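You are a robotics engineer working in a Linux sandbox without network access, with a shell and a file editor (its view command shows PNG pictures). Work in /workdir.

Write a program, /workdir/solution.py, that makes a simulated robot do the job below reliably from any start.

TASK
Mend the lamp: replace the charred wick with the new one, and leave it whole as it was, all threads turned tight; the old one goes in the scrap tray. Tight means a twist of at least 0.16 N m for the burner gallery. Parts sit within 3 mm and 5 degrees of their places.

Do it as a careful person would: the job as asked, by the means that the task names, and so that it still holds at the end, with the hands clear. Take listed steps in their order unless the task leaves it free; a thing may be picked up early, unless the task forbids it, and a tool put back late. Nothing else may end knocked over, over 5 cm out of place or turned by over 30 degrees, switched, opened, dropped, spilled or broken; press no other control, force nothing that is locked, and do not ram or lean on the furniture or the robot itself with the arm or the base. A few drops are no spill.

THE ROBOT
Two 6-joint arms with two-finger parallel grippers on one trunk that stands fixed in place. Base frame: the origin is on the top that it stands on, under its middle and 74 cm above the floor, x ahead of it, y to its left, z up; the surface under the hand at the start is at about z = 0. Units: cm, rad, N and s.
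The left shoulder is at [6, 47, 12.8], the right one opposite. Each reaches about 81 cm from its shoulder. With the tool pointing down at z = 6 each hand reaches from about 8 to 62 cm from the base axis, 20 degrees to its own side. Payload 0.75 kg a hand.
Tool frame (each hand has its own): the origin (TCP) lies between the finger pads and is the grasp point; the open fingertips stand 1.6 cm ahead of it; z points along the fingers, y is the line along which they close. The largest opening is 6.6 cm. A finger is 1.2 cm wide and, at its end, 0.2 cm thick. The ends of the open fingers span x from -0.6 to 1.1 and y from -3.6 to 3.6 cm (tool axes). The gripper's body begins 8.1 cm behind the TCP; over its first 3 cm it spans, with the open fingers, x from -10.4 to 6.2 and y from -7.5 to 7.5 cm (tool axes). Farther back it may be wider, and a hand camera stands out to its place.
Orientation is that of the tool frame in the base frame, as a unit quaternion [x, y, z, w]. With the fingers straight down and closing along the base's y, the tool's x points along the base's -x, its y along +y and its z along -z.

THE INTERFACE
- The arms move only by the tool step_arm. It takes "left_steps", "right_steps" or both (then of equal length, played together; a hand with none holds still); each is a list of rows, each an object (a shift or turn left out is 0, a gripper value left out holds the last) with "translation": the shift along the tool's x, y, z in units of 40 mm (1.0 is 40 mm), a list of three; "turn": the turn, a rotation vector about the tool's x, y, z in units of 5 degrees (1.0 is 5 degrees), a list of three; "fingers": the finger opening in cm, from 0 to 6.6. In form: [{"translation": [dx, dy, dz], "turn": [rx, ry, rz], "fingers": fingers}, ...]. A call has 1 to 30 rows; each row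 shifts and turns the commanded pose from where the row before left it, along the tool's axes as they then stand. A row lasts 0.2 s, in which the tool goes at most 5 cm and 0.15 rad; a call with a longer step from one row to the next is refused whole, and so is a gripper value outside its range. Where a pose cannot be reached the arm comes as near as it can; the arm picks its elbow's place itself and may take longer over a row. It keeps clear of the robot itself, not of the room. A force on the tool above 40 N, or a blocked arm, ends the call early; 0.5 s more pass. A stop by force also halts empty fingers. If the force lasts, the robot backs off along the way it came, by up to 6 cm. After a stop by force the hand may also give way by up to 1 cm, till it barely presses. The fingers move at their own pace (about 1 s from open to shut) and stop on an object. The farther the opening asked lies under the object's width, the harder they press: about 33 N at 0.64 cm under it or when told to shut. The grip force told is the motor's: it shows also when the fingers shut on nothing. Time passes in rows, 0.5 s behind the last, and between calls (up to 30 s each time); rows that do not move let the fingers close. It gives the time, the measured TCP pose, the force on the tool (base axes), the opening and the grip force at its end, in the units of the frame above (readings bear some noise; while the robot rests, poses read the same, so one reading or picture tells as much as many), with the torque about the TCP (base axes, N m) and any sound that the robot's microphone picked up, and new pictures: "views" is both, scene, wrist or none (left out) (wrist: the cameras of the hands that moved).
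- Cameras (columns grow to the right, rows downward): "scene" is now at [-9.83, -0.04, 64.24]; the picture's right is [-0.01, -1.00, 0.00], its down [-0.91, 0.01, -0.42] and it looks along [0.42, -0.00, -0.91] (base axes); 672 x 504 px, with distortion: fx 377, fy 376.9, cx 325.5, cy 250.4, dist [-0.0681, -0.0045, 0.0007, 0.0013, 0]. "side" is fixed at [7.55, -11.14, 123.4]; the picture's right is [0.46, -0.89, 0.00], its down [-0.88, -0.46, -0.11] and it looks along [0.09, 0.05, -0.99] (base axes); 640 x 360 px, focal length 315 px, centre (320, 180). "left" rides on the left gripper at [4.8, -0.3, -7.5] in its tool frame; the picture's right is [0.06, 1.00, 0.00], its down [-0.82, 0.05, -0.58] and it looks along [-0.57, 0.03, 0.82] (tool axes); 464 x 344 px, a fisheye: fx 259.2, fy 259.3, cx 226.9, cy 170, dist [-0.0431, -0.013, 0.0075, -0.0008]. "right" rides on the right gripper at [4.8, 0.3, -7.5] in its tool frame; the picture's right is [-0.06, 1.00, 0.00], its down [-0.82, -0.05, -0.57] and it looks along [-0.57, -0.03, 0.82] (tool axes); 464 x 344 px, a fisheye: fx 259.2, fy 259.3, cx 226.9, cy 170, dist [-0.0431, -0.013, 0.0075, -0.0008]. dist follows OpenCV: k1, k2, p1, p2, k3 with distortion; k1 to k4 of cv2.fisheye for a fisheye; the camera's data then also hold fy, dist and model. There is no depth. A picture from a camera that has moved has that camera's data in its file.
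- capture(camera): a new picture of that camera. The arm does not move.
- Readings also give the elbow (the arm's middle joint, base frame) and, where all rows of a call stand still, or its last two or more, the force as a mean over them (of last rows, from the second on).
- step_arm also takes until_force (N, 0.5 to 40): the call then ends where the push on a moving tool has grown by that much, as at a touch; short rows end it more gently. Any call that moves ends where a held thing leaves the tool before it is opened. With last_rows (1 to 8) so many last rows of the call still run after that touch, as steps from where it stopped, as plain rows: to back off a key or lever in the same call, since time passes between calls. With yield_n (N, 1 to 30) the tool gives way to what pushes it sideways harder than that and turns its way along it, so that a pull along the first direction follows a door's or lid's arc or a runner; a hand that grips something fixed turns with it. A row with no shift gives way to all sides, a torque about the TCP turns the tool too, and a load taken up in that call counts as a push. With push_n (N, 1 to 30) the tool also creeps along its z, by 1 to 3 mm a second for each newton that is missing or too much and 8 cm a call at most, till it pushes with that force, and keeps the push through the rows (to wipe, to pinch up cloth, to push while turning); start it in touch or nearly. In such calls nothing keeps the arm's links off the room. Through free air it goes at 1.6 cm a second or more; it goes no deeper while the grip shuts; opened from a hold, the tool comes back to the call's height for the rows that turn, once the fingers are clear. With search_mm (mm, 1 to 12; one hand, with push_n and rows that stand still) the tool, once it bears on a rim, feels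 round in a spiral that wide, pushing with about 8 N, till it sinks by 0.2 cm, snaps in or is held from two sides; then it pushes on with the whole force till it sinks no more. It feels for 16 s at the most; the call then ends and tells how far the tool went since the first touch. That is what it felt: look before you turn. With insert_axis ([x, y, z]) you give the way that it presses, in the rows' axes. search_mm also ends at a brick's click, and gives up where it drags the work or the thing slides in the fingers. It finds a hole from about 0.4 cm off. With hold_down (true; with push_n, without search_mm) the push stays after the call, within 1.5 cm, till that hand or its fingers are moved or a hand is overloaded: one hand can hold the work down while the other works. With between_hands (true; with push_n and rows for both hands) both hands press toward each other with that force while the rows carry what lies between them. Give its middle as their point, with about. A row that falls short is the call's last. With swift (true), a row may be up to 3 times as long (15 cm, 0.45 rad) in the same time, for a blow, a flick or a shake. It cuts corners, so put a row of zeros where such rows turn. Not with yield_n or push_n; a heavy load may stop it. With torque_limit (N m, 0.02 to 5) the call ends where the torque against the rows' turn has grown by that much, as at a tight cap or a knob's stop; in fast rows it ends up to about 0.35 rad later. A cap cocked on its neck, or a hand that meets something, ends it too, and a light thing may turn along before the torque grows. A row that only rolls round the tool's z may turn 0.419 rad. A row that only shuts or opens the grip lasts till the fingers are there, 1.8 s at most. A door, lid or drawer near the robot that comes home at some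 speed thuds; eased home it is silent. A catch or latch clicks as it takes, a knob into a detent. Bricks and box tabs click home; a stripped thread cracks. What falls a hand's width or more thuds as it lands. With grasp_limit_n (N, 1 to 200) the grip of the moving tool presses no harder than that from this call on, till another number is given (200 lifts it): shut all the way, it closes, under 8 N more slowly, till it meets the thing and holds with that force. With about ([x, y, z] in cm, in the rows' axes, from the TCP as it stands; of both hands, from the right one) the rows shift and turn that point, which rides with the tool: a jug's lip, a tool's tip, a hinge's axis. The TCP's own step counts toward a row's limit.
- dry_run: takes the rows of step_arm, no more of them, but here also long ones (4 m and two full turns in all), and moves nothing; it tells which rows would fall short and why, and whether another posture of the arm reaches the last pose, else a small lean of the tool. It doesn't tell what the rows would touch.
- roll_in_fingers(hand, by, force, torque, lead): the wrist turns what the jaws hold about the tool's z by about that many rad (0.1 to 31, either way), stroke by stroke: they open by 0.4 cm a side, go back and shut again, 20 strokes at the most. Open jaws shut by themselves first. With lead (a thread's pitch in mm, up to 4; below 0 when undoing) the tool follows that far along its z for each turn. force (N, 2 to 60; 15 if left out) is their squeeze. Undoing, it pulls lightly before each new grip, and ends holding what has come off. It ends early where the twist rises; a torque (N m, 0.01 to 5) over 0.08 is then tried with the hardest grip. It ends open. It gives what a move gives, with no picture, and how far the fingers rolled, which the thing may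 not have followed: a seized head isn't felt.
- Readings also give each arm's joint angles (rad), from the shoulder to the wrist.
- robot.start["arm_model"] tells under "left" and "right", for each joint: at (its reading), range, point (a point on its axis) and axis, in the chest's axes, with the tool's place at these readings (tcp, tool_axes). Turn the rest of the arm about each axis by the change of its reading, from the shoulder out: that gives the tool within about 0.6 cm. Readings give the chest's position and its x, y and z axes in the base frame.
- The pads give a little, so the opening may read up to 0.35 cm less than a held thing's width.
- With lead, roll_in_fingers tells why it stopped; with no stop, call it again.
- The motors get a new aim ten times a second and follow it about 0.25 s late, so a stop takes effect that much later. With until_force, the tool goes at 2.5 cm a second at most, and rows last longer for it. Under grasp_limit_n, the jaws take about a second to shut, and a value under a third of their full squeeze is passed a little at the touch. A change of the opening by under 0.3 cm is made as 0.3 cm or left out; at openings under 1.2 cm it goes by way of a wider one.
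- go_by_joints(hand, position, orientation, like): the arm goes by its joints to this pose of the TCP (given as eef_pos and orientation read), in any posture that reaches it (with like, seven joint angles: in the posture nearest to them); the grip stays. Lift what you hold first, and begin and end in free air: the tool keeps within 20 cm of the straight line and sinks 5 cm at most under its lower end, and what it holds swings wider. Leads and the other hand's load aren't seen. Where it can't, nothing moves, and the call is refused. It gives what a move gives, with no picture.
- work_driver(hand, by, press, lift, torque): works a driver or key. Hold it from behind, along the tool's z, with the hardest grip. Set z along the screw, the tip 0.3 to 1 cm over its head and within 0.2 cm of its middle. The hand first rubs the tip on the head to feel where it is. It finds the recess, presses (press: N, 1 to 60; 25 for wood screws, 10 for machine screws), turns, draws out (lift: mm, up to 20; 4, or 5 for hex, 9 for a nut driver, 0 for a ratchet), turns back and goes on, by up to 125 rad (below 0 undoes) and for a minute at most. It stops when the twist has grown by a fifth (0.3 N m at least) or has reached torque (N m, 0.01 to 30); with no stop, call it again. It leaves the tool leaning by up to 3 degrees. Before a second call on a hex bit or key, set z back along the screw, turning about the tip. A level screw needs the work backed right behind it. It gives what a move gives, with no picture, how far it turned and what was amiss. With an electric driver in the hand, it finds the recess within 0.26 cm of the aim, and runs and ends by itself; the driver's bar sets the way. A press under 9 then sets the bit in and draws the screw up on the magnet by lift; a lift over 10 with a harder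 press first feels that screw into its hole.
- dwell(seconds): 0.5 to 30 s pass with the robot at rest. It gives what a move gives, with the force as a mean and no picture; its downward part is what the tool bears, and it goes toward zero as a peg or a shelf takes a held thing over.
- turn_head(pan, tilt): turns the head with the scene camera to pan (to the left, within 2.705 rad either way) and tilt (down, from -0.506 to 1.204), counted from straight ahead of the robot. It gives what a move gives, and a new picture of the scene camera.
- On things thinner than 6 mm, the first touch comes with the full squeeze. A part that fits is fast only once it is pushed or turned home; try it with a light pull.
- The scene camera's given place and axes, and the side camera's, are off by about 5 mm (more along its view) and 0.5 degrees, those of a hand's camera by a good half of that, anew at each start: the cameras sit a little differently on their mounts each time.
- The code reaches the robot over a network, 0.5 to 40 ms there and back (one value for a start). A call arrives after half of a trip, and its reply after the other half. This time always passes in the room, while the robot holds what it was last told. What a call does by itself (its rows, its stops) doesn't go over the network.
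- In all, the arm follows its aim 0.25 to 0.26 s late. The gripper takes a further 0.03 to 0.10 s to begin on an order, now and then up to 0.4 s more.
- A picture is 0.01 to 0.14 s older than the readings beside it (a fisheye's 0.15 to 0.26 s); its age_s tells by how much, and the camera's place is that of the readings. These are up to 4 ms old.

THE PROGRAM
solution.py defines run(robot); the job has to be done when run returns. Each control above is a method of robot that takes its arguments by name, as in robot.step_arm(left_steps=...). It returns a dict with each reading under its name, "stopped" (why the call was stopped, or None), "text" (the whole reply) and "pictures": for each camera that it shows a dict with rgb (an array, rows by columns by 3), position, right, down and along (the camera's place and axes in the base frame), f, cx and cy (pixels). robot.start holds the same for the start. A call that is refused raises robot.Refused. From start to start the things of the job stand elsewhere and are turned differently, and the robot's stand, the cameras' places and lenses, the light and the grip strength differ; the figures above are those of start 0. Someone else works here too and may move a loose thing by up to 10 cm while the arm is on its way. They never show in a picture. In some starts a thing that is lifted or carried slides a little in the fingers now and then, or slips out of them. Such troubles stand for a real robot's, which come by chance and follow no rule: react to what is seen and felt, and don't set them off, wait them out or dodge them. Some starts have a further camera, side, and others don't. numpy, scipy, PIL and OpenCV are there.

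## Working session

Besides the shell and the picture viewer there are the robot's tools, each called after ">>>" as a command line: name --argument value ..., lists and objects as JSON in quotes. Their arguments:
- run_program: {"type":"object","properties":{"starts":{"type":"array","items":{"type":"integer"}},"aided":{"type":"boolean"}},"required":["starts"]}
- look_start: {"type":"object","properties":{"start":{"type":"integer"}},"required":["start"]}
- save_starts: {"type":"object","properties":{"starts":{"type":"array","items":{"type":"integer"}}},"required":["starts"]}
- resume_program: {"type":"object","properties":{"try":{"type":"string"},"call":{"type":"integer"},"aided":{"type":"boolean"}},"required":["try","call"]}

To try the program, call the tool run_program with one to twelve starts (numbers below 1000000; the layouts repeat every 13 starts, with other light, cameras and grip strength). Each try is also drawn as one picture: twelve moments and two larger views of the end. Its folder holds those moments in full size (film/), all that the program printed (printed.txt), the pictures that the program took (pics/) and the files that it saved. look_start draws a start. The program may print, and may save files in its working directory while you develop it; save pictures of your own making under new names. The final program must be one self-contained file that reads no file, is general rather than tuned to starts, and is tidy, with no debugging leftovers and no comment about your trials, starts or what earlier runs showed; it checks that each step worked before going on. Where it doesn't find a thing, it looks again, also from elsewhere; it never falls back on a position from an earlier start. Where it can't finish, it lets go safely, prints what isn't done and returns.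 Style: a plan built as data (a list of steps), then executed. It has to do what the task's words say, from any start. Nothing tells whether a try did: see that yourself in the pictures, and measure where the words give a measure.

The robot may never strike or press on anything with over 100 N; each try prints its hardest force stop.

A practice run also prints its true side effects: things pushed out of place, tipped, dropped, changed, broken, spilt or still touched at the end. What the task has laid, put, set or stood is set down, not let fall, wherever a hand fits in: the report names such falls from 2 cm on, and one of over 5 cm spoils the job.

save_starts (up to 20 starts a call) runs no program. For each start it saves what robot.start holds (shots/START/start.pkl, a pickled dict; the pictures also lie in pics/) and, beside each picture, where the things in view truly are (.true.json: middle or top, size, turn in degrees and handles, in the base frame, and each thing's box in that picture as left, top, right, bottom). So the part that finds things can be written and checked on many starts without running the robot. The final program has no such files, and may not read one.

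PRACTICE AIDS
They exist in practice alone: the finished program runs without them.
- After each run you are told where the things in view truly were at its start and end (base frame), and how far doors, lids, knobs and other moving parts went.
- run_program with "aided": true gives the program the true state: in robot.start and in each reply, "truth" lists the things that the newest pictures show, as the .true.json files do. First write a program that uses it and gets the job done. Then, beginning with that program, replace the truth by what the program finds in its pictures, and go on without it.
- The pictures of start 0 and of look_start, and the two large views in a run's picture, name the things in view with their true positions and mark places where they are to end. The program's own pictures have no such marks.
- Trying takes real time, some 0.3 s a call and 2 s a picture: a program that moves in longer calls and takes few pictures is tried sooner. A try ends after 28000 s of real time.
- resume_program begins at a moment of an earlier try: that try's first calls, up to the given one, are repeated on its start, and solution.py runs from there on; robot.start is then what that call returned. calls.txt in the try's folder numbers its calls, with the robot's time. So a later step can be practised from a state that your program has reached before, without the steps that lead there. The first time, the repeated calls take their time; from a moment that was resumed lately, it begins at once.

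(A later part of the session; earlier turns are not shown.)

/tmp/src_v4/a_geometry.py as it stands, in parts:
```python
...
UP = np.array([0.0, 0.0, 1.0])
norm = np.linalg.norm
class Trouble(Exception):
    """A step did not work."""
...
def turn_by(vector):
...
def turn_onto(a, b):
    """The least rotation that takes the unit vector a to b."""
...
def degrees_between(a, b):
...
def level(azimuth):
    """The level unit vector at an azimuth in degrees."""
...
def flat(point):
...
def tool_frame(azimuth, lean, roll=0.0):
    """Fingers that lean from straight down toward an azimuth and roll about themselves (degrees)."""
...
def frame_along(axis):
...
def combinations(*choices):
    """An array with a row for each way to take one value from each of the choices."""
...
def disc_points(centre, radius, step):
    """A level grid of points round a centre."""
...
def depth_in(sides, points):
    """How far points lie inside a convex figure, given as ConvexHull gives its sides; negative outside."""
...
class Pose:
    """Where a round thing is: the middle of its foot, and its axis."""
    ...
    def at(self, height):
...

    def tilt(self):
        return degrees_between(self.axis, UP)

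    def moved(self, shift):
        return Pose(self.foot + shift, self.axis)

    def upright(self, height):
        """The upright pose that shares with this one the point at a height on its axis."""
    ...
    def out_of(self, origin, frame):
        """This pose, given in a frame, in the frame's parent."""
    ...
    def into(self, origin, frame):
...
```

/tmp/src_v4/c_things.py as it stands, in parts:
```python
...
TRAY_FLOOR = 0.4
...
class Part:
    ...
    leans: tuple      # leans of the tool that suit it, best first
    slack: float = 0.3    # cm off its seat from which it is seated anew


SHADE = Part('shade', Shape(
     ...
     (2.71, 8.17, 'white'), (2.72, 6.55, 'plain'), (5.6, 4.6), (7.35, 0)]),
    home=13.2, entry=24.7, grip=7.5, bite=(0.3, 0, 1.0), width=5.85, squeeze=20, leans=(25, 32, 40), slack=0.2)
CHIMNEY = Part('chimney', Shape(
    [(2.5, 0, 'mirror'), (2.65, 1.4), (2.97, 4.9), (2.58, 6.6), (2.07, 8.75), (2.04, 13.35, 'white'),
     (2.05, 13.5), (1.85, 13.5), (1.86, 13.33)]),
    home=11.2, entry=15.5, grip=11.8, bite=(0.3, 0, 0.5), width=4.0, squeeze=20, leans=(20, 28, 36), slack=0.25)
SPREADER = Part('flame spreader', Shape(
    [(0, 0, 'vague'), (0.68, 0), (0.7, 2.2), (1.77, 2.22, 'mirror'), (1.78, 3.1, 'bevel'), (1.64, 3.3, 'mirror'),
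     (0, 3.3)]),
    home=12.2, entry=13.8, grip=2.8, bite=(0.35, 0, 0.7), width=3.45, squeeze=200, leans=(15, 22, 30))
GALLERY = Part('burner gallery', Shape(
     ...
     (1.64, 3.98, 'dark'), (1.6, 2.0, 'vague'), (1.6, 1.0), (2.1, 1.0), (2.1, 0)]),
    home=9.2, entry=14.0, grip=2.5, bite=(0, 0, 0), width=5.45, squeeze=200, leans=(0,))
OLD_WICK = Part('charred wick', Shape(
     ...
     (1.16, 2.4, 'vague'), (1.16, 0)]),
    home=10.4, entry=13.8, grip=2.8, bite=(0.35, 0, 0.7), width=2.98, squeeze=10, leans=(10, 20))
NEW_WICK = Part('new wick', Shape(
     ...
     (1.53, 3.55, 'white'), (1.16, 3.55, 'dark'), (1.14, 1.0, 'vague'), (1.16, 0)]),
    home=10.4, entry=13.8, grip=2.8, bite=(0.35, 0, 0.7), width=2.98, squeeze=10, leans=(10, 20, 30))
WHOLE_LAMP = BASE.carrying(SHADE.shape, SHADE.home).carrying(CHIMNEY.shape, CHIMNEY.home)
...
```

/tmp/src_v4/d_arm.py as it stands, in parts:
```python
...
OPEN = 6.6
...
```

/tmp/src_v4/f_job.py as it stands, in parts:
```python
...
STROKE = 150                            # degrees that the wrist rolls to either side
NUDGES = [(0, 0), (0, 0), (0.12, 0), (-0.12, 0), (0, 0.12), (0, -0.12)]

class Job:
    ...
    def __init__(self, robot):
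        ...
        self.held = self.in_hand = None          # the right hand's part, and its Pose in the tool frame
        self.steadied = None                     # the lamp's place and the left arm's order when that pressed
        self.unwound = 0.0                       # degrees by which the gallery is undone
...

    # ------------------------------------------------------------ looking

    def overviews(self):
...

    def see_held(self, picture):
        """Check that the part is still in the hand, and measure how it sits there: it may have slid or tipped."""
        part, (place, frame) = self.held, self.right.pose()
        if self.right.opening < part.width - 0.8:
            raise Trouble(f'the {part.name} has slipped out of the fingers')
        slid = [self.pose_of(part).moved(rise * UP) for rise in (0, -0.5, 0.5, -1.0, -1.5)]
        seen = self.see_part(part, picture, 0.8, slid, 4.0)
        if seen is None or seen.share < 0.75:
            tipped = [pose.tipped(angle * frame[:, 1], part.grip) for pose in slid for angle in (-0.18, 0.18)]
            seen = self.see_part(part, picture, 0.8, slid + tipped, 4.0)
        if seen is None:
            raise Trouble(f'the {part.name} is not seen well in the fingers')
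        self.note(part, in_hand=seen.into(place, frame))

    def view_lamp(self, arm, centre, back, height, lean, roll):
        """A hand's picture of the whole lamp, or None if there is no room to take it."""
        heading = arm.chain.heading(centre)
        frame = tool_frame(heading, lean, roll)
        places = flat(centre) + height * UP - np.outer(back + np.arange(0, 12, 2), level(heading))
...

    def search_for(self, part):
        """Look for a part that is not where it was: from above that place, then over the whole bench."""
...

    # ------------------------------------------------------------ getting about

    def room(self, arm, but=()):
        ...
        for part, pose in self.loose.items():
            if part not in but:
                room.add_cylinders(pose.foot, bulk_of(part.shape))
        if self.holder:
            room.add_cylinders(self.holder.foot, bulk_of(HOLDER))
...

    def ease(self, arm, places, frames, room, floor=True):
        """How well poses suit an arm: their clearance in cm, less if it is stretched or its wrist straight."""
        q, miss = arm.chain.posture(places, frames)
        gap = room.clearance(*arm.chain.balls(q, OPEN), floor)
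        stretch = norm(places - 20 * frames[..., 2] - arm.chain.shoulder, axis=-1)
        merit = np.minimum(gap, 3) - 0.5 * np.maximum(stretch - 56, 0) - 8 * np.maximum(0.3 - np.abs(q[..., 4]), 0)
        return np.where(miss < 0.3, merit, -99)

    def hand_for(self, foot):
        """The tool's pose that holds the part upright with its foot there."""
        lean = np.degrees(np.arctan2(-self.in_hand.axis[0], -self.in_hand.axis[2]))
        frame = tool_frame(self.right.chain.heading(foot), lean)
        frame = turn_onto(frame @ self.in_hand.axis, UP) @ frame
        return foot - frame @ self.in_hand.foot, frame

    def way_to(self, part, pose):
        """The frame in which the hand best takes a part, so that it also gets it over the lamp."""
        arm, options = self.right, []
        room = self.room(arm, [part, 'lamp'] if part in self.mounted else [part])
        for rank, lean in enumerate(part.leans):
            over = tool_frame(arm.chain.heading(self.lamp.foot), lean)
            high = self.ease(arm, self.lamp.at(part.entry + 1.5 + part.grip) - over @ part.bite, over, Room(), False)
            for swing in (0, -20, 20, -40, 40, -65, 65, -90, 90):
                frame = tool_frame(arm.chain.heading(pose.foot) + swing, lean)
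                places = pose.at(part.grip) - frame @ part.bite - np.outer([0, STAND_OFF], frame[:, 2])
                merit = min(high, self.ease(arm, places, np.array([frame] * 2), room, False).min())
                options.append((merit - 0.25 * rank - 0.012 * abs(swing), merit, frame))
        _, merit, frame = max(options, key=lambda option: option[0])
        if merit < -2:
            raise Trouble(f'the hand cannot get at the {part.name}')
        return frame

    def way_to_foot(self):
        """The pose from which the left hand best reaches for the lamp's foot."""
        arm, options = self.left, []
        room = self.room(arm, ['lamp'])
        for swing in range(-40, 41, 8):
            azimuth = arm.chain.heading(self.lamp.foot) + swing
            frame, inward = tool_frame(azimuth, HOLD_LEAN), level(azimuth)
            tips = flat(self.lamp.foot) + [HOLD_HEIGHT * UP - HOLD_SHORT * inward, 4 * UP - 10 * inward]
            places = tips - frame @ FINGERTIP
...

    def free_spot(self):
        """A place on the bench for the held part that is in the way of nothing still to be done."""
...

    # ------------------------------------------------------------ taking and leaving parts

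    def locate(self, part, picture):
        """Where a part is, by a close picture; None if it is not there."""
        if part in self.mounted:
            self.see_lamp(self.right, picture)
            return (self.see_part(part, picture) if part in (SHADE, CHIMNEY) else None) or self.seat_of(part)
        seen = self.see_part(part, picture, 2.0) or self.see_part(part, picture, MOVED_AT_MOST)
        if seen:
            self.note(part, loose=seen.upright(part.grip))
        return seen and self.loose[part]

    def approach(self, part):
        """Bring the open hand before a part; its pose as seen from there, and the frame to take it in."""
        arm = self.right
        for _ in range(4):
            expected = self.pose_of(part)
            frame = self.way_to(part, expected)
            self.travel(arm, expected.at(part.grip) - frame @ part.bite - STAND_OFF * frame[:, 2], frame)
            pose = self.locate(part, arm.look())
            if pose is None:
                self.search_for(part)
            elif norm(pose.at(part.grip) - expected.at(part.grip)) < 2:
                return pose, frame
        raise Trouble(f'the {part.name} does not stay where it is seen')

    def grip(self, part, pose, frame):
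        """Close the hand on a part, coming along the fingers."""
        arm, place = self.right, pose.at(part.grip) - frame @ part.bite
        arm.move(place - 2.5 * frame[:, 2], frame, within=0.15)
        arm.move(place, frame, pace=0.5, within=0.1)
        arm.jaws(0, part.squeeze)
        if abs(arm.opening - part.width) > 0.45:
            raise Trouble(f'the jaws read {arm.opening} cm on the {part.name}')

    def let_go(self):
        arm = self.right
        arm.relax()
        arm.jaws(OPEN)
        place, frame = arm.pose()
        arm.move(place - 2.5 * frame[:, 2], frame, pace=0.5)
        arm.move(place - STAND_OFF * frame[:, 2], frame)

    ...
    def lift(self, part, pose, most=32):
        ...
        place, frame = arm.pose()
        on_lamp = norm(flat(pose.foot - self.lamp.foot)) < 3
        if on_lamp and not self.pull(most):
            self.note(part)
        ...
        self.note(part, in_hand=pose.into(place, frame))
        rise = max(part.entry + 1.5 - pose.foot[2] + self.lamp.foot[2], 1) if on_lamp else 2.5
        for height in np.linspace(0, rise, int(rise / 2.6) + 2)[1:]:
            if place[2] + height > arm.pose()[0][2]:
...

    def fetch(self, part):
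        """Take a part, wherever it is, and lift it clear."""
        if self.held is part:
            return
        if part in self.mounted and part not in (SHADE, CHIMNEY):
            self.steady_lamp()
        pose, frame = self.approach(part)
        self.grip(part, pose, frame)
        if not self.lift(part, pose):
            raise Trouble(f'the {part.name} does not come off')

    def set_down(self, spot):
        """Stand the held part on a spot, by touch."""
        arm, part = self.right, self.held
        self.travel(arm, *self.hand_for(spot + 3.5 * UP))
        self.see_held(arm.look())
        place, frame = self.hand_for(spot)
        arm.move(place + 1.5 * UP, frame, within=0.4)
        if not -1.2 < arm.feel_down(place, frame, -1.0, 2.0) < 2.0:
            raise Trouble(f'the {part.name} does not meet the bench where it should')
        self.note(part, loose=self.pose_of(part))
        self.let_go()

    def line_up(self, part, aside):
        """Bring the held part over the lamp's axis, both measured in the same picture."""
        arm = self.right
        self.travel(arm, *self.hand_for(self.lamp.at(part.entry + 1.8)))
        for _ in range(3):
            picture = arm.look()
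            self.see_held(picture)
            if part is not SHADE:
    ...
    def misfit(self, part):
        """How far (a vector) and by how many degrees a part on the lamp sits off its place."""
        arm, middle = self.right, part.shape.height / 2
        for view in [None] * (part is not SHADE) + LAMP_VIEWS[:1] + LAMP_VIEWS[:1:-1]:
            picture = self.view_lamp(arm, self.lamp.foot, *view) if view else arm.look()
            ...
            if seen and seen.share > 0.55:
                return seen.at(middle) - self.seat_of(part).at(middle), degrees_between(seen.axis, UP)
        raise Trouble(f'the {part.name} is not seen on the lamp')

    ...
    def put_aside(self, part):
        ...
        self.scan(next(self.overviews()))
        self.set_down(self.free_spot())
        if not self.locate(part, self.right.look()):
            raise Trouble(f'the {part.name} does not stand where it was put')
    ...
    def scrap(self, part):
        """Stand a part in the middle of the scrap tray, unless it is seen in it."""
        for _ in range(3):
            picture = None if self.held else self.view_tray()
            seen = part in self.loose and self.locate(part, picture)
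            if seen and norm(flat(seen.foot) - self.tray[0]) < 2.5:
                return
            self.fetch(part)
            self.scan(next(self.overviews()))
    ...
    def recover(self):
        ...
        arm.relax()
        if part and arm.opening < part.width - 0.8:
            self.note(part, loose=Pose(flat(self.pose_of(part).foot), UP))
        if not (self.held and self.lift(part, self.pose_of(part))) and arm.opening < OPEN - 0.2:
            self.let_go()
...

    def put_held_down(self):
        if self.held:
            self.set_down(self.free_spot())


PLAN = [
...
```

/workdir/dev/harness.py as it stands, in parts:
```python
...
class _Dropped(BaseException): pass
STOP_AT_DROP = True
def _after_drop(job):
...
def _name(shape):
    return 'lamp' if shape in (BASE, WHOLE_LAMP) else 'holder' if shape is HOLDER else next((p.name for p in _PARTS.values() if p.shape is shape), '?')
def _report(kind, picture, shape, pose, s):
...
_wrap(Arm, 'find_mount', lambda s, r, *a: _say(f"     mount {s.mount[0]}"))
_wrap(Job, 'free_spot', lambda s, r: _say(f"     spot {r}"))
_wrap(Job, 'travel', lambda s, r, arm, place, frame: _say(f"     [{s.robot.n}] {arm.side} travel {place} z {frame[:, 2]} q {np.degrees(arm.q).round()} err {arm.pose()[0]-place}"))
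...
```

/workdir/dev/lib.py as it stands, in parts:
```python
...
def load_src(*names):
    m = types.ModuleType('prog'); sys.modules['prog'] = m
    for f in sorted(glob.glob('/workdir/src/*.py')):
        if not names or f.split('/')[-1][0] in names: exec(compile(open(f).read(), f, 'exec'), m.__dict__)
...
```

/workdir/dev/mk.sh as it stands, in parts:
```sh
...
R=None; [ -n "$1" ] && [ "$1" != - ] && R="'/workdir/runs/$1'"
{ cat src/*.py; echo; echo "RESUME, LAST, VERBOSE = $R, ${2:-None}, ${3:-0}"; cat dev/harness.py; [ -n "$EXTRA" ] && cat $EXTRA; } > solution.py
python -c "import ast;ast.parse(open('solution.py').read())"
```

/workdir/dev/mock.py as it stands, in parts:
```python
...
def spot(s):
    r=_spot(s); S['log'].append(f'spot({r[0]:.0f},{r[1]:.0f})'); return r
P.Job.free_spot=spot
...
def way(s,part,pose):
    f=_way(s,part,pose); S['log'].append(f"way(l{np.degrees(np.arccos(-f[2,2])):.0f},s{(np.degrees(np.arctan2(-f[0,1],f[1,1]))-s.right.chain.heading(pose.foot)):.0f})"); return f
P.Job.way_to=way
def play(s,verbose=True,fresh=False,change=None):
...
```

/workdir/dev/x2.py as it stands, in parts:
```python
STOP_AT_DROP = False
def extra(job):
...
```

View /workdir/view/a.png

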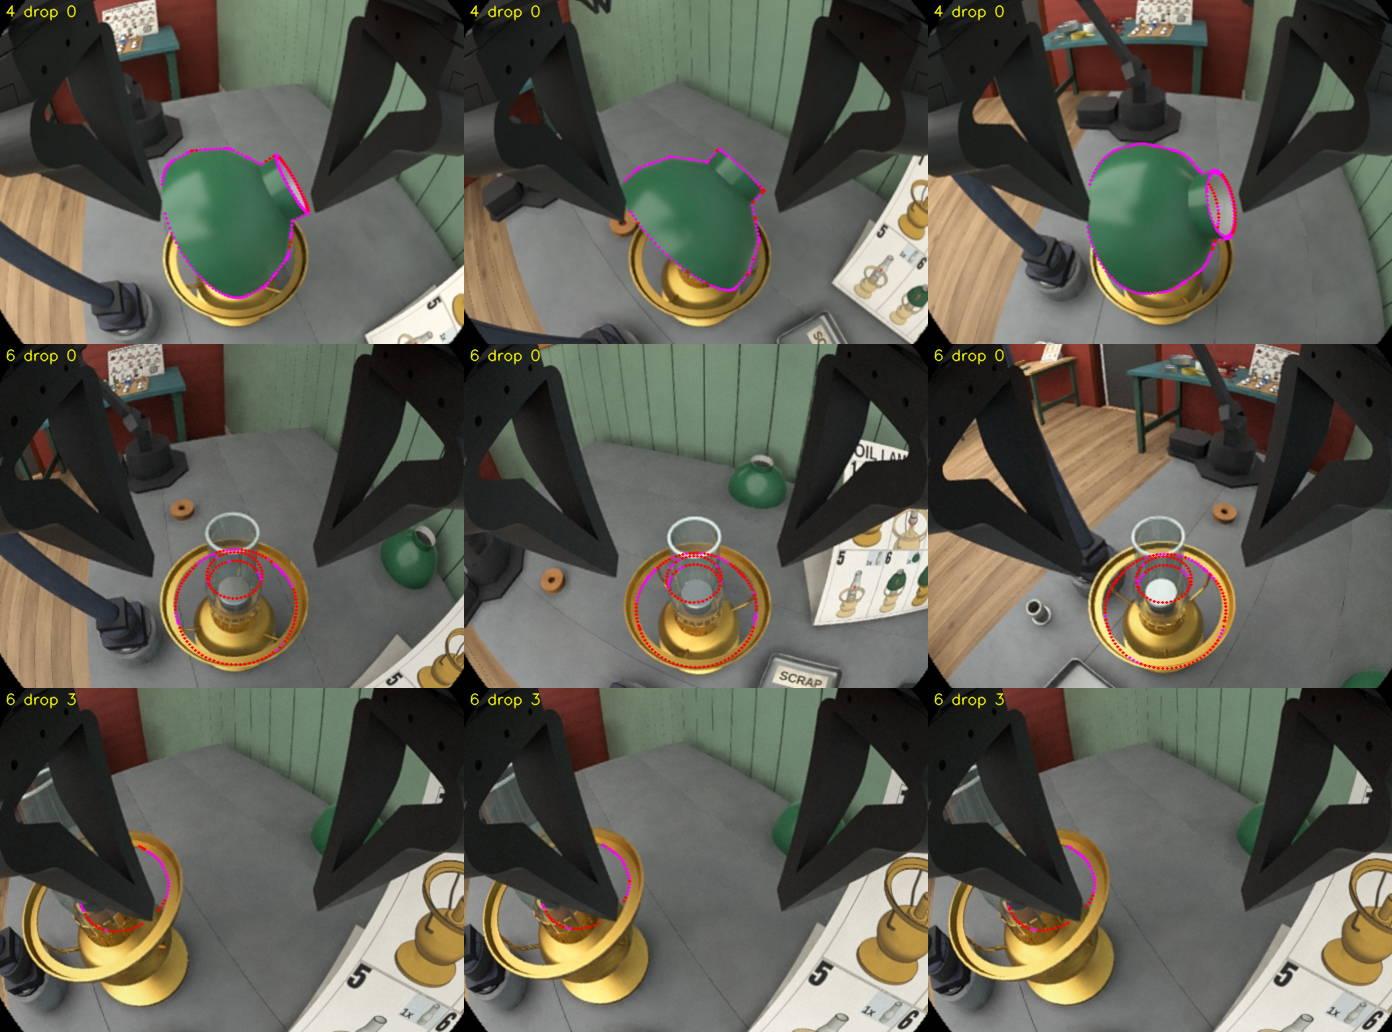

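```bash
cd /workdir; python - <<'EOF'
def edit(f, pairs):
    p='/workdir/src/'+f; s=open(p).read()
    for a,b in pairs:
        if isinstance(a,tuple):
            i=s.index(a[0]); j=s.index(a[1],i); s=s[:i]+b+s[j:]
        else:
            assert s.count(a)==1,(f,a,s.count(a)); s=s.replace(a,b)
    open(p,'w').write(s)
edit('a_geometry.py',[('''    def tilt(self):
        return degrees_between(self.axis, UP)
''','''    def tilt(self):
        return degrees_between(self.axis, UP)

    def stands(self):
        return self.tilt() < 12
''')])
edit('c_things.py',[
('''    slack: float = 0.3    # cm off its seat from which it is seated anew
''','''    rests: tuple      # tilts at which it may come to rest on the bench
    perches: tuple = ()     # and across the lamp
    slack: float = 0.3      # cm off its seat from which it is seated anew
    fallen: Shape = None    # how it looks from any side, where `shape` leaves too much out

    def held_from(self, pose, frames):
        """Where the tool stands when it holds the part, by the end that is turned to it."""
        height = np.where(frames[..., 2] @ pose.axis < 0.1, self.grip, self.shape.height - self.grip + 0.4)
        return pose.at(height[..., None]) - frames @ self.bite

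    def middle(self, pose):
        return pose.at(self.shape.height / 2)
'''),
("leans=(25, 32, 40), slack=0.2)","leans=(25, 32, 40),\n    rests=(0,), perches=(0, 20, 40, 60), slack=0.2)"),
("leans=(20, 28, 36), slack=0.25)","leans=(20, 28, 36),\n    rests=(0, 96), perches=(0, 20, 40, 60, 80, 100, 120), slack=0.25)"),
("leans=(15, 22, 30))","""leans=(15, 22, 30),
    rests=(0, 59, 90, 180), fallen=Shape(
        [(0, 0, 'mirror'), (0.58, 0, 'bevel'), (0.58, 1.6, 'mirror'), (0.9, 1.7), (0.9, 1.9, 'vague'), (0.6, 2.1, 'mirror'),
         (1.7, 2.1, 'bevel'), (1.78, 2.2), (1.78, 3.2, 'mirror'), (1.64, 3.3), (0, 3.3)]))"""),
("leans=(0,))","leans=(0,), rests=(0, 90, 180))"),
("leans=(10, 20))","""leans=(10, 20),
    rests=(0, 97, 180), fallen=Shape(
        [(1.16, 0, 'mirror'), (1.9, 0), (1.9, 0.2), (1.53, 0.2, 'brass'), (1.53, 1.85, 'dark'), (1.53, 3.55), (1.16, 3.55),
         (1.16, 1.85, 'brass'), (1.16, 0)]))"""),
("leans=(10, 20, 30))","""leans=(10, 20, 30),
    rests=(0, 97, 180), fallen=Shape(
        [(1.16, 0, 'mirror'), (1.9, 0), (1.9, 0.2), (1.54, 0.2, 'bevel'), (1.55, 1.67, 'blue'), (1.5, 1.87, 'bevel'),
         (1.53, 3.55, 'white'), (1.16, 3.55, 'dark'), (1.14, 1.0, 'vague'), (1.16, 0)]))"""),
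])
edit('f_job.py',[
('''NUDGES = [''','''SWINGS = (0, -20, 20, -40, 40, -65, 65, -90, 90, -120, 120)    # degrees off the arm's heading from which the hand comes
MAKESHIFT_LEANS = np.outer((-1, 1), (5, 15, 27, 38, 50, 70, 90, 110, 130)).ravel()    # degrees off a part's axis
PROPER, STANDING, LYING, NO_GRIP = range(4)    # grips that take a part onto the lamp, or only stand or lay it down
NUDGES = ['''),
('''        self.steadied = None                     # the lamp's''','''        self.grade, self.gripped = PROPER, 0.0   # the kind of that grip, and what the jaws read at first
        self.steadied = None                     # the lamp's'''),
('''    # ------------------------------------------------------------ looking
''','''    def has_dropped(self):
        return self.held and self.right.opening < self.gripped - 0.8

    # ------------------------------------------------------------ looking
'''),
(('''    def see_held(''','''    def view_lamp('''),'''    def see_held(self, picture):
        """Check that the part is still in the hand, and measure how it sits there: it may have slid or tipped."""
        part, (place, frame) = self.held, self.right.pose()
        if self.has_dropped():
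            raise Trouble(f'the {part.name} has slipped out of the fingers')
        if self.grade != PROPER:
            return
        slid = [self.pose_of(part).moved(rise * UP) for rise in (0, -0.5, 0.5, -1.0, -1.5)]
        seen = self.see_part(part, picture, 0.8, slid, 4.0)
        if seen is None or seen.share < 0.75:
            tipped = [pose.tipped(angle * frame[:, 1], part.grip) for pose in slid for angle in (-0.18, 0.18)]
            seen = self.see_part(part, picture, 0.8, slid + tipped, 4.0)
        if seen is None:
            self.grade = STANDING
            raise Trouble(f'the {part.name} is not seen well in the fingers')
        self.note(part, in_hand=seen.into(place, frame))

'''),
(('''    def search_for(''','''    # ------------------------------------------------------------ getting about'''),'''    def seek(self, part, centre, radius):
        """How a part rests within a radius of a place on the bench or on the lamp, by three pictures; or None."""
        shape, perched, wide = part.fallen or part.shape, bool(centre[2] > 5), radius > 10
        height = 20 if perched else 22 if wide else shape.height + 8
        pictures = [self.view_from_above(centre, height, swing) for swing in (0, -75, 75)]
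        if wide or part is CHIMNEY:
            room = self.room(self.right, [part] + ['lamp'] * perched)
            pictures = [room.screening(picture, self.bench) for picture in pictures]
        rests = [(rise * UP, tilt, yaw) for tilt in (part.perches if perched else part.rests)
                 for yaw in (range(0, 360, 20) if tilt % 180 else [0]) for rise in ((-3, 0, 3) if perched else [0])]
        if part is CHIMNEY:
            rests = [(*place + rise, *turn) for place in disc_points(centre, radius, 1.5) for rise, *turn in rests]
            score, pose = sight_glass(pictures, shape, np.array(rests), (0.8, 0.8, 0.1 + 0.7 * perched, 8 * perched, 10))
            return pose if score > 0.06 else None
        score, pose = sight_in_all(pictures, shape, [shape.resting(centre + rise, *turn) for rise, *turn in rests], radius)
        if wide and score > 1.3:
            return self.seek(part, flat(part.middle(pose)), 4)
        return pose if score > 1.65 else None

    def sightings(self, part):
        """What is found of a part in one place after another: on the lamp, where it was, and ever farther off."""
        last, seat = flat(part.middle(self.loose[part])), self.seat_of(part)
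        if part.perches and not self.loose[part].stands():
            yield self.seek(part, self.lamp.at(13), 8)
        elif norm(last - self.lamp.foot) < 3:
            yield self.see_part(part, self.view_from_above(seat.foot, 12), 1.0, [seat])
        if part is not CHIMNEY:
            yield self.seek(part, last, 4)
        centres = [centre for centre in disc_points(last, 75, 24)
                   if depth_in(self.bench, centre) > -3 and 15 < norm(centre - flat(self.right.chain.shoulder)) < 68]
        for centre in sorted(centres, key=lambda centre: norm(centre - last)):
            yield self.seek(part, centre, 19)
            if not part.perches and norm(centre - self.tray[0]) < 17:
                yield self.seek(part, self.tray[0] + TRAY_FLOOR * UP, 5)

    def search_for(self, part):
        """Find a part that has fallen, or that is not where it was."""
        self.leave_lamp()
        pose = next(filter(None, self.sightings(part)), None)
        if pose is None:
            raise Trouble(f'the {part.name} is not found')
        self.note(part, loose=pose.upright(part.grip) if pose.stands() else pose)
        if pose.stands() and norm(pose.foot - self.seat_of(part).foot) < 1.2:
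            self.note(part)

'''),
('''            if part not in but:
                room.add_cylinders(pose.foot, bulk_of(part.shape))
''','''            if part not in but and pose.stands():
                room.add_cylinders(pose.foot, bulk_of(part.shape, pose.foot[2]))
            elif part not in but:
                room.add_balls(*np.split(balls_of(part.shape, pose) + [0, 0, 0, 0.7], [3], 1))
'''),
(('''    def ease(''','''    def way_to_foot('''),'''    def ease(self, arm, places, frames, room, floor=True):
        """How well poses suit an arm: their clearance in cm, less if it is stretched or its wrist straight."""
        q, miss = arm.chain.posture(places, frames)
        centres, radii = arm.chain.balls(q, OPEN)
        gap = room.clearance(centres, radii, floor)
        stretch = norm(places - 20 * frames[..., 2] - arm.chain.shoulder, axis=-1)
        merit = np.minimum(gap, 3) - 0.5 * np.maximum(stretch - 56, 0) - 8 * np.maximum(0.3 - np.abs(q[..., 4]), 0)
        return np.where((miss < 0.3) & (centres[..., 2] > radii - 0.3).all(-1), merit, -99)

    def hand_for(self, spot, swing=0):
        """The tool's pose that rests the held part on a spot: upright if the grip allows it, else on its side."""
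        azimuth, tilt = self.right.chain.heading(spot) + swing, 0
        lean = np.degrees(np.arctan2(-self.in_hand.axis[0], -self.in_hand.axis[2]))
        if self.grade == LYING:
            tilt = 90 * np.sign(lean)
        pose, frame = self.held.shape.resting(spot, tilt, azimuth), tool_frame(azimuth, lean - tilt)
        frame = turn_onto(frame @ self.in_hand.axis, pose.axis) @ frame
        return pose.foot - frame @ self.in_hand.foot, frame

    def way_to(self, part, pose):
        """The grade of the best grip on a part, and the hand's frame for it."""
        arm, heading = self.right, self.right.chain.heading(pose.foot)
        room = self.room(arm, [part, 'lamp'] if part in self.mounted else [part])

        def merits_of(frames):
            places = part.held_from(pose, frames)
            return np.minimum(*[self.ease(arm, places - back * frames[..., 2], frames, room, False) for back in (0, STAND_OFF)])

        leans, swings = combinations(part.leans, SWINGS).T
        frames, over = tool_frame(heading + swings, leans), tool_frame(arm.chain.heading(self.lamp.foot), leans)
        high = self.ease(arm, part.held_from(self.lamp.moved((part.entry + 1.5) * UP), over), over, Room())
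        merits = np.minimum(high, merits_of(frames)) - 99 * (not pose.stands())
        best = np.argmax(merits - 0.03 * leans - 0.012 * np.abs(swings))
        options = [(merits[best] - 0.4, PROPER, frames[best]), (-2.2, NO_GRIP, None)]
        if merits[best] < 0.2 and part not in self.mounted:
            leans, swings = combinations(MAKESHIFT_LEANS, range(0, 360, 10)).T
            frames, grades = frame_along(pose.axis) @ tool_frame(swings, leans), np.where(np.abs(leans) > 50, LYING, STANDING)
            fit = (frames[:, 2, 2] < -0.55) & (np.abs(frames[:, 2, 1]) < 0.3) & ((grades == STANDING) | (part is not SHADE))
            frames, grades, merits = frames[fit], grades[fit], merits_of(frames[fit])
            odd = 1 + frames[:, 2, 2] + np.abs(frames[:, 2, 1]) + 0.2 * (1 - frames[..., 1] @ level(heading + 90))
            options += zip(np.minimum(merits, 1.2 + 0.2 * merits) - grades - 0.5 * odd, grades, frames)
        return max(options, key=lambda option: option[0])[1:]

'''),
(('''    def free_spot(''','''    # ------------------------------------------------------------ taking and leaving'''),'''    def free_spots(self, swing):
        """The (worth, spot, swing) at which the held part would be in the way of nothing still to be done."""
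        arm, part = self.right, self.held
        headings, reaches = combinations(np.arange(15, 130, 2.5), np.arange(20, 66, 1.5)).T
        turns = turn_by(np.radians(headings)[:, None] * UP)
        spots = flat(arm.chain.shoulder) + reaches[:, None] * turns[..., 0]
        room, needed = self.room(arm), self.room(arm)
        needed.add_cylinders(self.lamp.foot, [(9, 0, 11), (13, 11, 40)])
        needed.add_balls(*self.left.chain.balls(self.left.chain.posture(*self.way_to_foot())[0], OPEN))
        visits = [self.tray[0]] + [pose.foot for other, pose in self.loose.items() if other is NEW_WICK]
        for centre in visits:
            needed.add_cylinders(centre, [(5, 0, 5), (11, 5, 40)])
        ahead = flat(arm.chain.shoulder) + [40, 0, 0]
        place, frame = self.hand_for(ahead, swing)
        body = balls_of(part.shape, self.in_hand.out_of(place - ahead, frame))[:, :3]
        bodies = spots[:, None] + body @ np.swapaxes(turns, 1, 2)
        merit = np.minimum(np.minimum(needed.clearance(bodies, 0, False), 3), depth_in(self.bench, bodies).min(1))
        spots, turns, reaches, merit = (values[merit > 0] for values in (spots, turns, reaches, merit))
        places, frames = spots + turns @ (place - ahead), turns @ frame
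        for shift in (0, 6 * UP, -STAND_OFF * frames[..., 2]) if len(spots) else ():
            merit = np.minimum(merit, self.ease(arm, places + shift, frames, room, False))
        apart = np.minimum(cdist(spots, visits).min(1), 35)
        awkward = 0.005 * np.abs(reaches - 42) + 1.5 * (spots[:, 0] < 12) * (spots[:, 1] > -18) + 0.004 * abs(swing)
        worth = merit + 0.003 * part.shape.height * apart - awkward
        return [(worth[i], spots[i], swing) for i in np.flatnonzero(merit > 0.3)]

    def free_spot(self):
        """The best (spot, swing) for the held part; from there a makeshift grip must be changed for a better one."""
        options = [option for swing in (SWINGS[::2] + SWINGS[3::2] if self.grade else [0]) for option in self.free_spots(swing)]
        while options:
            _, spot, swing = max(options, key=lambda option: option[0])
            if not self.grade or self.way_to(self.held, self.in_hand.out_of(*self.hand_for(spot, swing)))[0] < self.grade:
                return spot, swing
            options = [option for option in options if norm(option[1] - spot) > 6 or option[2] != swing]
        raise Trouble(f'there is no room for the {self.held.name}')

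'''),
(('''    def locate(''','''    def let_go('''),'''    def locate(self, part, picture):
        """Where a part stands, by a close picture; None if it does not stand there."""
        if part in self.mounted:
            self.see_lamp(self.right, picture)
            return (self.see_part(part, picture) if part in (SHADE, CHIMNEY) else None) or self.seat_of(part)
        seen = self.loose[part].stands() and (self.see_part(part, picture, 2.0) or self.see_part(part, picture, MOVED_AT_MOST))
        if seen:
            self.note(part, loose=seen.upright(part.grip))
        return self.loose[part] if seen else None

    def approach(self, part):
        """Bring the open hand before a part; its pose as seen from there, and the grade and frame of the grip."""
        arm, missing = self.right, not self.pose_of(part).stands()
        for _ in range(4):
            if missing:
                self.search_for(part)
            if part in self.mounted and part not in (SHADE, CHIMNEY):
                self.steady_lamp()
            expected = self.pose_of(part)
            grade, frame = self.way_to(part, expected)
            if grade == NO_GRIP:
                raise Trouble(f'the hand cannot get at the {part.name}')
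            self.travel(arm, part.held_from(expected, frame) - STAND_OFF * frame[:, 2], frame)
            pose = self.locate(part, arm.look()) or (expected if missing else None)
            missing = pose is None
            if pose and norm(pose.at(part.grip) - expected.at(part.grip)) < 2:
                return pose, frame, grade
        raise Trouble(f'the {part.name} does not stay where it is seen')

    def grip(self, part, pose, frame, grade=PROPER):
        """Close the hand on a part, coming along the fingers."""
        arm, place = self.right, part.held_from(pose, frame)
        arm.move(place - 2.5 * frame[:, 2], frame, within=0.15)
        arm.move(place, frame, pace=0.5, within=0.1)
        arm.jaws(0, part.squeeze)
        self.grade, self.gripped = grade, arm.opening
        if arm.opening < 0.9 or (abs(arm.opening - part.width) > 0.45 and grade != LYING):
            raise Trouble(f'the jaws read {arm.opening} cm on the {part.name}')

'''),
('''        on_lamp = norm(flat(pose.foot - self.lamp.foot)) < 3
        if on_lamp and not self.pull(most):''','''        if pose.stands() and norm(flat(pose.foot - self.lamp.foot)) < 3 and not self.pull(most):'''),
('''        rise = max(part.entry + 1.5 - pose.foot[2] + self.lamp.foot[2], 1) if on_lamp else 2.5
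''','''        lowest = balls_of(part.shape, pose)[:, 2].min() - self.lamp.foot[2]
        rise = max(part.entry + 1.5 - lowest, 1) if lowest > 5 else 2.5
'''),
(('''    def fetch(''','''    def line_up('''),'''    def fetch(self, part):
        """Take a part, wherever it is, and lift it clear. From a makeshift grip it is put down and taken anew."""
        for _ in range(5):
            if self.held is not part:
                pose, frame, grade = self.approach(part)
                self.grip(part, pose, frame, grade)
                if not self.lift(part, pose):
                    raise Trouble(f'the {part.name} does not come off')
            if self.grade == PROPER:
                return
            self.put_held_down()
        raise Trouble(f'the {part.name} cannot be taken the right way')

    def set_down(self, spot, swing=0):
        """Rest the held part on a spot, by touch."""
        arm, part, leeway = self.right, self.held, 1.2 if self.grade == PROPER else 2.2
        self.travel(arm, *self.hand_for(spot + 3.5 * UP, swing))
        self.see_held(arm.look())
        place, frame = self.hand_for(spot, swing)
        arm.move(place + (leeway + 0.3) * UP, frame, within=0.4)
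        if not -leeway < arm.feel_down(place, frame, 0.2 - leeway, leeway + 0.8) < leeway + 0.8:
            raise Trouble(f'the {part.name} does not meet the bench where it should')
        self.note(part, loose=self.pose_of(part))
        self.let_go()

    def put_held_down(self):
        if self.held:
            self.set_down(*self.free_spot())

'''),
('''        self.set_down(self.free_spot())
        if not self.locate''','''        self.put_held_down()
        if not self.locate'''),
('''        """Stand a part in the middle of the scrap tray, unless it is seen in it."""
        for _ in range(3):
            picture = None if self.held else self.view_tray()
            seen = part in self.loose and self.locate(part, picture)
            if seen and norm(flat(seen.foot) - self.tray[0]) < 2.5:
                return
''','''        """Stand a part in the middle of the scrap tray, unless it is seen in the tray."""
        for _ in range(3):
            picture = None if self.held else self.view_tray()
            if part in self.loose and not self.locate(part, picture):
                self.search_for(part)
            if part in self.loose and norm(flat(part.middle(self.loose[part])) - self.tray[0]) < 5:
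                return
'''),
('''        if part and arm.opening < part.width - 0.8:
            self.note(part, loose=Pose(flat(self.pose_of(part).foot), UP))
''','''        if self.has_dropped():
            self.note(part, loose=part.shape.resting(flat(part.middle(self.pose_of(part))), 90, 0))
'''),
('''
    def put_held_down(self):
        if self.held:
            self.set_down(self.free_spot())
''',''),
("degrees_between(seen.axis, UP)\n        raise","seen.tilt()\n        raise"),
("return seen.at(middle) - self.seat_of(part).at(middle)","return part.middle(seen) - part.middle(self.seat_of(part))"),
("        arm, middle = self.right, part.shape.height / 2\n","        arm = self.right\n"),
])
EOF
cd dev; python - <<'EOF'
s=open('mock.py').read()
s=s.replace("r=_spot(s); S['log'].append(f'spot({r[0]:.0f},{r[1]:.0f})'); return r","t=time.time(); S['quiet']=1; r=_spot(s); S['quiet']=0; S['log'].append(f'spot({r[0][0]:.0f},{r[0][1]:.0f},s{r[1]})'+(f'/{time.time()-t:.0f}s' if time.time()-t>4 else '')); return r")
i=s.index("    f=_way(s,part,pose)"); j=s.index("P.Job.way_to=way")
s=s[:i]+"""    g,f=_way(s,part,pose)
    if not S.get('quiet'): S['log'].append('way(none)' if f is None else f"way(g{g},l{np.degrees(np.arctan2(-f[2,0],-f[2,2])):.0f},s{(np.degrees(np.arctan2(-f[0,1],f[1,1]))-s.right.chain.heading(pose.foot)+180)%360-180:.0f})")
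    return g,f
"""+s[j:]
open('mock.py','w').write(s)
s=open('harness.py').read()
s=s.replace("STOP_AT_DROP = True","STOP_AT_DROP = False")
s=s.replace("_wrap(Job, 'free_spot'","""_wrap(Job, 'way_to', lambda s, r, part, pose: _say(f"     way {part.name} at {pose.foot} axis {pose.axis} grade {r[0]} z {None if r[1] is None else r[1][:, 2]}"))
def _logged(name):
    f = globals()[name]
    def g(pictures, shape, *a):
        _D['quiet'] += 1; score, pose = f(pictures, shape, *a); _D['quiet'] -= 1
        n = _name(shape); t = next((p['truth'][_TN.get(n, n)] for p in _D['pics'][:-4:-1] if _TN.get(n, n) in p['truth']), None); c = pose.at(shape.height / 2)
        _say(f"     {name} #{len(_D['pics'])-1} {n}: score {score:.2f} at {c} axis {pose.axis} tilt {pose.tilt():.0f}" + (f" | err {c-t['centre']} true tilt {t['tilt']}" if t else ''))
        for p in _D['pics'][-3:]: p['fits'].append((n, False, pose, p['pic'].place, p['pic'].frame))
        return score, pose
    globals()[name] = g
_logged('sight_in_all'); _logged('sight_glass')
_wrap(Job, 'free_spot'""")
s=s.replace("if p.shape is shape)","if shape in (p.shape, p.fallen))")
open('harness.py','w').write(s)
EOF
time python mock.py v 0 7
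```

```text
START 0 lamp [17.03 -1.  ] [-0.8  0.2] wick [-0.5  0.1] tray [-0.5 -0.1] holder [14.12 20.18] leaflet [array([ 28.7, -37.7,   0. ]), -102]
   find the things              l1:20.4 r1:9.4
   gauge the right arm          r1:10.4 r1:6.9 r1:5.7 r1:6.0 r1:5.3 views=5 r1:5.3
   gauge the left arm           l1:11.7 l1:6.9 l1:5.7 l1:6.0 l1:5.3 views=5 l1:5.3
   take the shade off           way(g0,l25,s0) r2:1.2 spot(40,-3,s0) r3:3.5
   take the chimney off         way(g0,l20,s0) r3:2.8 spot(22,-36,s0) r2:1.8
   hold the lamp's foot         l2:3.1
   pull the flame spreader out  way(g0,l15,s0) r1:2.8 spot(26,-16,s0) r3:1.3
   unscrew the burner gallery   r3:1.9 r1:2.1 r1:2.2 r1:2.4
   put the burner gallery aside spot(-4,-30,s0) r2:1.5
   put the charred wick in the  r1:2.8 way(g0,l10,s0) r1:4.0 r2:1.3 r1:4.4
   fit the new wick             way(g0,l10,s40) r1:4.4 r3:1.6
   put the burner gallery on    way(g0,l0,s0) r2:2.8 r2:1.8
   screw the burner gallery tig r1:2.5 r1:2.3 r1:2.2 r1:2.0
   press the flame spreader in  way(g0,l15,s0) r3:1.9 r3:1.6
   let go of the lamp's foot    l2:2.5
   put the chimney on           way(g0,l20,s0) r1:2.8 r2:2.1
   put the shade on             way(g0,l25,s0) r3:2.8 r3:2.5 r1:1.2
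   see that the charred wick is r1:5.3
   stand clear                  r1:5.3
   ok 972 s
START 7 lamp [15.6  -9.95] [-0.6 -0.4] wick [-0.3 -0.4] tray [-0.1 -0.1] holder [ 1.32 15.33] leaflet [array([ 35.7, -27.9,   0. ]), -81]
   find the things              l1:20.4 r1:17.3
   gauge the right arm          r1:11.4 r1:6.9 r1:5.8 r1:6.0 r1:5.3 views=5 r1:5.3
   gauge the left arm           l1:11.7 l1:6.8 l1:5.7 l1:6.5 l1:7.2 views=5 l1:7.2
   take the shade off           way(g0,l25,s0) r2:1.2 spot(34,7,s0) r4:3.1
   take the chimney off         way(g0,l20,s0) r2:2.5 spot(30,-41,s0) r3:1.9
   hold the lamp's foot         l3:3.1
   pull the flame spreader out  way(g0,l15,s0) r1:2.8 spot(30,-25,s0) r2:1.3
   unscrew the burner gallery   r3:1.9 r1:2.1 r1:2.2 r1:2.4
   put the burner gallery aside spot(30,-25,s0) r2:1.0
   put the charred wick in the  r1:2.7 way(g0,l10,s0) r1:2.7 r2:1.3 r2:1.9
   fit the new wick             way(g0,l10,s0) r1:2.7 r2:1.6
   put the burner gallery on    way(g0,l0,s0) r3:2.8 r2:0.5
   screw the burner gallery tig r1:2.5 r1:2.3 r1:2.2 r1:2.0
   press the flame spreader in  way(g0,l15,s0) r3:1.9 r2:1.6
   let go of the lamp's foot    l2:2.4
   put the chimney on           way(g0,l20,s0) r1:2.8 r2:2.0
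   put the shade on             way(g0,l25,s0) r2:2.5 r4:2.6 r1:1.2
   see that the charred wick is r1:2.7
   stand clear                  r1:2.7
   ok 961 s
real	0m20.806s
user	0m20.174s
sys	0m0.611s
```

```bash
cd /workdir; cat > /tmp/ed.py <<'EOF'
def edit(f, pairs):
    p='/workdir/src/'+f; s=open(p).read()
    for a,b in pairs:
        if isinstance(a,tuple):
            i=s.index(a[0]); j=s.index(a[1],i); s=s[:i]+b+s[j:]
        else:
            assert s.count(a)==1,(f,a,s.count(a)); s=s.replace(a,b)
    open(p,'w').write(s)
EOF
cp /tmp/ed.py dev/ed.py; cd dev; python - <<'EOF'
from ed import edit
edit('f_job.py',[('''        bodies = spots[:, None] + body @''','''        body = np.linspace(body, body.mean(0), 3, endpoint=False).reshape(-1, 3)
        bodies = spots[:, None] + body @''')])
EOF
cat > mc.py <<'EOF'
"""Monte-Carlo: a part is moved (m) or has fallen (f) just before it is fetched"""
from mock import *
import copy
mode=sys.argv[1]; N=int(sys.argv[2]); rng=np.random.default_rng(int(sys.argv[3]))
P.Job.search_for=lambda s,part:s.leave_lamp()
def jaws2(self,o,squeeze=200): self.opening=o if o else (S['part'].width if self.side=='right' else 0); S['rows']+=12
PARTS={10:P.NEW_WICK,11:P.GALLERY,13:P.SPREADER,15:P.CHIMNEY,16:P.SHADE}
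if mode=='f': PARTS.pop(16)
class Stop(Exception): pass
for s in map(int,sys.argv[4:]):
    states={}
    def keep(job,index):
        if index in PARTS: states[index]=snap(job)
    def snap(job):
        memo={id(p):p for p in (P.SHADE,P.CHIMNEY,P.SPREADER,P.GALLERY,P.OLD_WICK,P.NEW_WICK)}; memo[id(job.robot)]=job.robot
        return copy.deepcopy(job,memo)
    import io,contextlib
    with contextlib.redirect_stdout(io.StringIO()): play(s,False,False,keep)
    for index,state in states.items():
        part=PARTS[index]
        for k in range(N):
            job=snap(state); S['job']=job; S['log']=[]; room=job.room(job.right,[part])
            for _ in range(300):
                d=P.level(rng.uniform(0,360))
                if mode=='m': pose=P.Pose(P.flat(job.loose[part].foot)+d*rng.uniform(6,10),UP)
                else: pose=part.shape.resting(P.flat(job.lamp.foot)*.5+.5*P.flat(job.loose[part].foot)+d*rng.uniform(0,18),rng.choice(part.rests[1:]),rng.uniform(0,360))
                b=P.balls_of(part.shape,pose)[:,:3]; b=np.vstack([b,b*.5+.5*b.mean(0)])
                if room.clearance(b,0,False)>(.5 if mode=='m' else 0) and P.depth_in(job.bench,b).min()>0: break
            else: continue
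            job.note(part,loose=pose); t=time.time()
            try: job.fetch(part); r='ok'; job.travel(job.right,*job.hand_for(job.lamp.at(part.entry+1.8)))
            except P.Trouble as e: r='FAIL '+str(e)
            n=sum('way' in x for x in S['log'])
            print(s,part.name,part.middle(pose)[:2].round(),round(pose.tilt()),round(np.degrees(np.arctan2(pose.axis[1],pose.axis[0]))-job.right.chain.heading(pose.foot)),r,' '.join(S['log']) if n>1 or r!='ok' else 'direct',f'{time.time()-t:.0f}s',flush=True)
EOF
(timeout 570 python mc.py m 4 0 0 1 2 3 4 5 6 > /tmp/m1.txt 2>&1 &); timeout 570 python mc.py m 4 1 7 8 9 10 11 12 > /tmp/m2.txt 2>&1; sleep 20; cat /tmp/m1.txt /tmp/m2.txt | grep -v direct | cut -c1-220; cat /tmp/m1.txt /tmp/m2.txt | grep -c direct
```

```text
1 burner gallery [38. -8.] 0 -50 ok way(g1,l-15,s50) r3:1.7 spot(-4,-20,s0)/5s r5:0.1 way(g0,l0,s0) r1:2.7 r2:1.8 7s
1 burner gallery [26. -1.] 0 -66 ok way(g1,l-27,s-86) r2:1.5 spot(-3,-21,s0)/5s r5:-0.2 way(g0,l0,s0) r1:2.6 r2:1.8 8s
3 flame spreader [ -5. -39.] 0 -143 ok way(g1,l-15,s-3) r3:1.9 spot(-3,-21,s0)/6s r1:1.0 way(g0,l15,s0) r1:4.3 r2:1.6 7s
4 burner gallery [28. -7.] 0 -61 ok way(g1,l-27,s-61) r3:2.6 spot(-3,-19,s20)/6s r3:2.0 way(g0,l0,s0) r1:2.5 r3:1.8 8s
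4 burner gallery [27. -2.] 0 -65 FAIL the right arm finds no clear way to [ -2. -21.   6.] way(g1,l-38,s-95) r3:1.0 spot(-2,-21,s20)/6s 8s
4 flame spreader [ -4. -37.] 0 -136 ok way(g1,l-15,s4) r3:1.9 spot(-3,-21,s0)/7s r1:1.0 way(g0,l15,s0) r1:4.3 r2:1.6 8s
5 burner gallery [27.  0.] 0 -66 ok way(g1,l38,s74) r3:1.2 spot(-3,-23,s20)/4s r4:0.7 way(g0,l0,s0) r2:2.2 r3:1.8 6s
5 burner gallery [25. -7.] 0 -65 ok way(g1,l-27,s-125) r3:2.6 spot(-3,-23,s0)/5s r3:1.4 way(g0,l0,s0) r1:2.6 r3:1.8 7s
5 burner gallery [28. -0.] 0 -65 ok way(g1,l27,s85) r3:2.0 spot(-3,-23,s20)/4s r5:1.6 way(g0,l0,s0) r2:2.4 r3:1.8 6s
5 burner gallery [24. -8.] 0 -65 ok way(g1,l-27,s-115) r3:2.6 spot(-3,-23,s0)/5s r4:1.1 way(g0,l0,s0) r1:2.6 r3:1.8 7s
5 flame spreader [36. -8.] 0 -52 ok way(g1,l-5,s8) r3:1.9 spot(-4,-20,s0)/6s r3:1.7 way(g0,l15,s0) r1:4.6 r2:1.6 8s
6 new wick [-6. -6.] 0 -106 ok way(g1,l-27,s124) r2:4.1 spot(-5,-22,s0)/6s r2:1.5 way(g0,l10,s0) r1:3.7 r2:1.6 7s
6 burner gallery [ 30. -15.] 0 -53 ok way(g1,l-27,s27) r2:0.6 spot(-4,-20,s20)/5s r5:1.0 way(g0,l0,s0) r1:2.5 r2:1.8 8s
6 burner gallery [27. -9.] 0 -61 ok way(g1,l27,s139) r2:0.9 spot(-4,-20,s-40)/4s r3:0.8 way(g0,l0,s0) r2:2.4 r2:1.8 6s
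6 burner gallery [ 36. -13.] 0 -49 ok way(g1,l38,s-109) r3:1.7 spot(-4,-20,s-120)/4s r4:0.9 way(g0,l0,s0) r2:2.2 r2:1.8 6s
6 flame spreader [  3. -33.] 0 -103 ok way(g1,l-5,s-3) r2:1.9 spot(-4,-18,s0)/6s r1:1.3 way(g0,l15,s0) r1:3.9 r2:1.6 7s
7 burner gallery [ 22. -22.] 0 -58 ok way(g1,l27,s12) r4:2.4 spot(-6,-19,s20)/4s r4:1.1 way(g0,l0,s0) r2:2.4 r3:1.8 6s
7 burner gallery [ 20. -38.] 0 -34 ok way(g1,l-5,s136) r2:2.7 spot(-6,-19,s0)/6s r3:0.6 way(g0,l0,s0) r1:2.8 r3:1.8 7s
7 burner gallery [ 22. -39.] 0 -27 ok way(g1,l27,s-67) r2:1.9 spot(-6,-19,s20)/4s r3:2.2 way(g0,l0,s0) r2:2.4 r3:1.8 6s
8 burner gallery [30.  1.] 0 -63 ok way(g1,l38,s47) r3:1.0 spot(-0,-19,s20)/4s r3:1.0 way(g0,l0,s0) r2:2.1 r2:1.8 6s
8 burner gallery [28. -2.] 0 -63 ok way(g1,l-27,s-83) r3:2.6 spot(-3,-21,s0)/6s r5:1.7 way(g0,l0,s0) r1:2.6 r2:1.8 7s
9 burner gallery [ 19. -34.] 0 -45 ok way(g1,l-27,s65) r3:2.6 spot(-4,-18,s20)/5s r3:1.7 way(g0,l0,s0) r1:2.5 r3:1.6 6s
10 new wick [-8. -1.] 0 -107 ok way(g1,l-27,s83) r3:2.7 spot(-8,-20,s0)/6s r1:1.1 way(g0,l30,s120) r4:3.1 r4:1.6 7s
10 burner gallery [ 18. -15.] 0 -69 ok way(g1,l38,s21) r3:2.2 spot(-8,-18,s90)/4s r4:0.9 way(g0,l0,s20) r2:1.8 r4:1.8 6s
10 burner gallery [ 16. -15.] 0 -72 FAIL the right arm finds no clear way to [ -8. -18.   6.] way(g1,l38,s18) r3:2.2 spot(-8,-18,s90)/4s 6s
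10 burner gallery [ 20. -16.] 0 -65 ok way(g1,l-27,s-165) r3:2.6 spot(-7,-19,s0)/5s r6:1.5 way(g0,l0,s20) r1:0.4 r2:0.7 7s
11 new wick [  9. -18.] 0 -84 ok way(g1,l50,s-54) r3:3.1 spot(-3,-19,s-40)/5s r2:0.6 way(g0,l10,s0) r2:3.7 r3:1.6 7s
11 burner gallery [ 22. -21.] 0 -58 ok way(g1,l38,s42) r3:2.2 spot(-3,-19,s20)/4s r7:0.5 way(g0,l0,s0) r3:2.2 r3:1.8 6s
11 burner gallery [ 25. -18.] 0 -57 ok way(g1,l50,s63) r4:2.1 spot(-3,-19,s-40)/5s r4:0.8 way(g0,l0,s0) r3:2.1 r3:1.8 7s
11 burner gallery [ 30. -15.] 0 -53 ok way(g1,l27,s77) r3:2.2 spot(-3,-19,s20)/4s r7:2.3 way(g0,l0,s0) r2:2.4 r3:1.8 6s
12 burner gallery [33.  1.] 0 -60 ok way(g1,l-5,s-90) r3:2.6 spot(-3,-19,s0)/6s r4:0.8 way(g0,l0,s0) r1:2.8 r3:1.8 7s
12 burner gallery [ 41. -12.] 0 -45 ok way(g1,l-15,s35) r2:2.2 spot(-2,-21,s0)/5s r4:0.7 way(g0,l0,s0) r1:2.7 r2:1.8 7s
12 burner gallery [30. -3.] 0 -61 ok way(g1,l-27,s-91) r3:2.1 spot(-3,-26,s0)/5s r5:1.2 way(g0,l0,s0) r1:2.6 r2:1.8 7s
227
```

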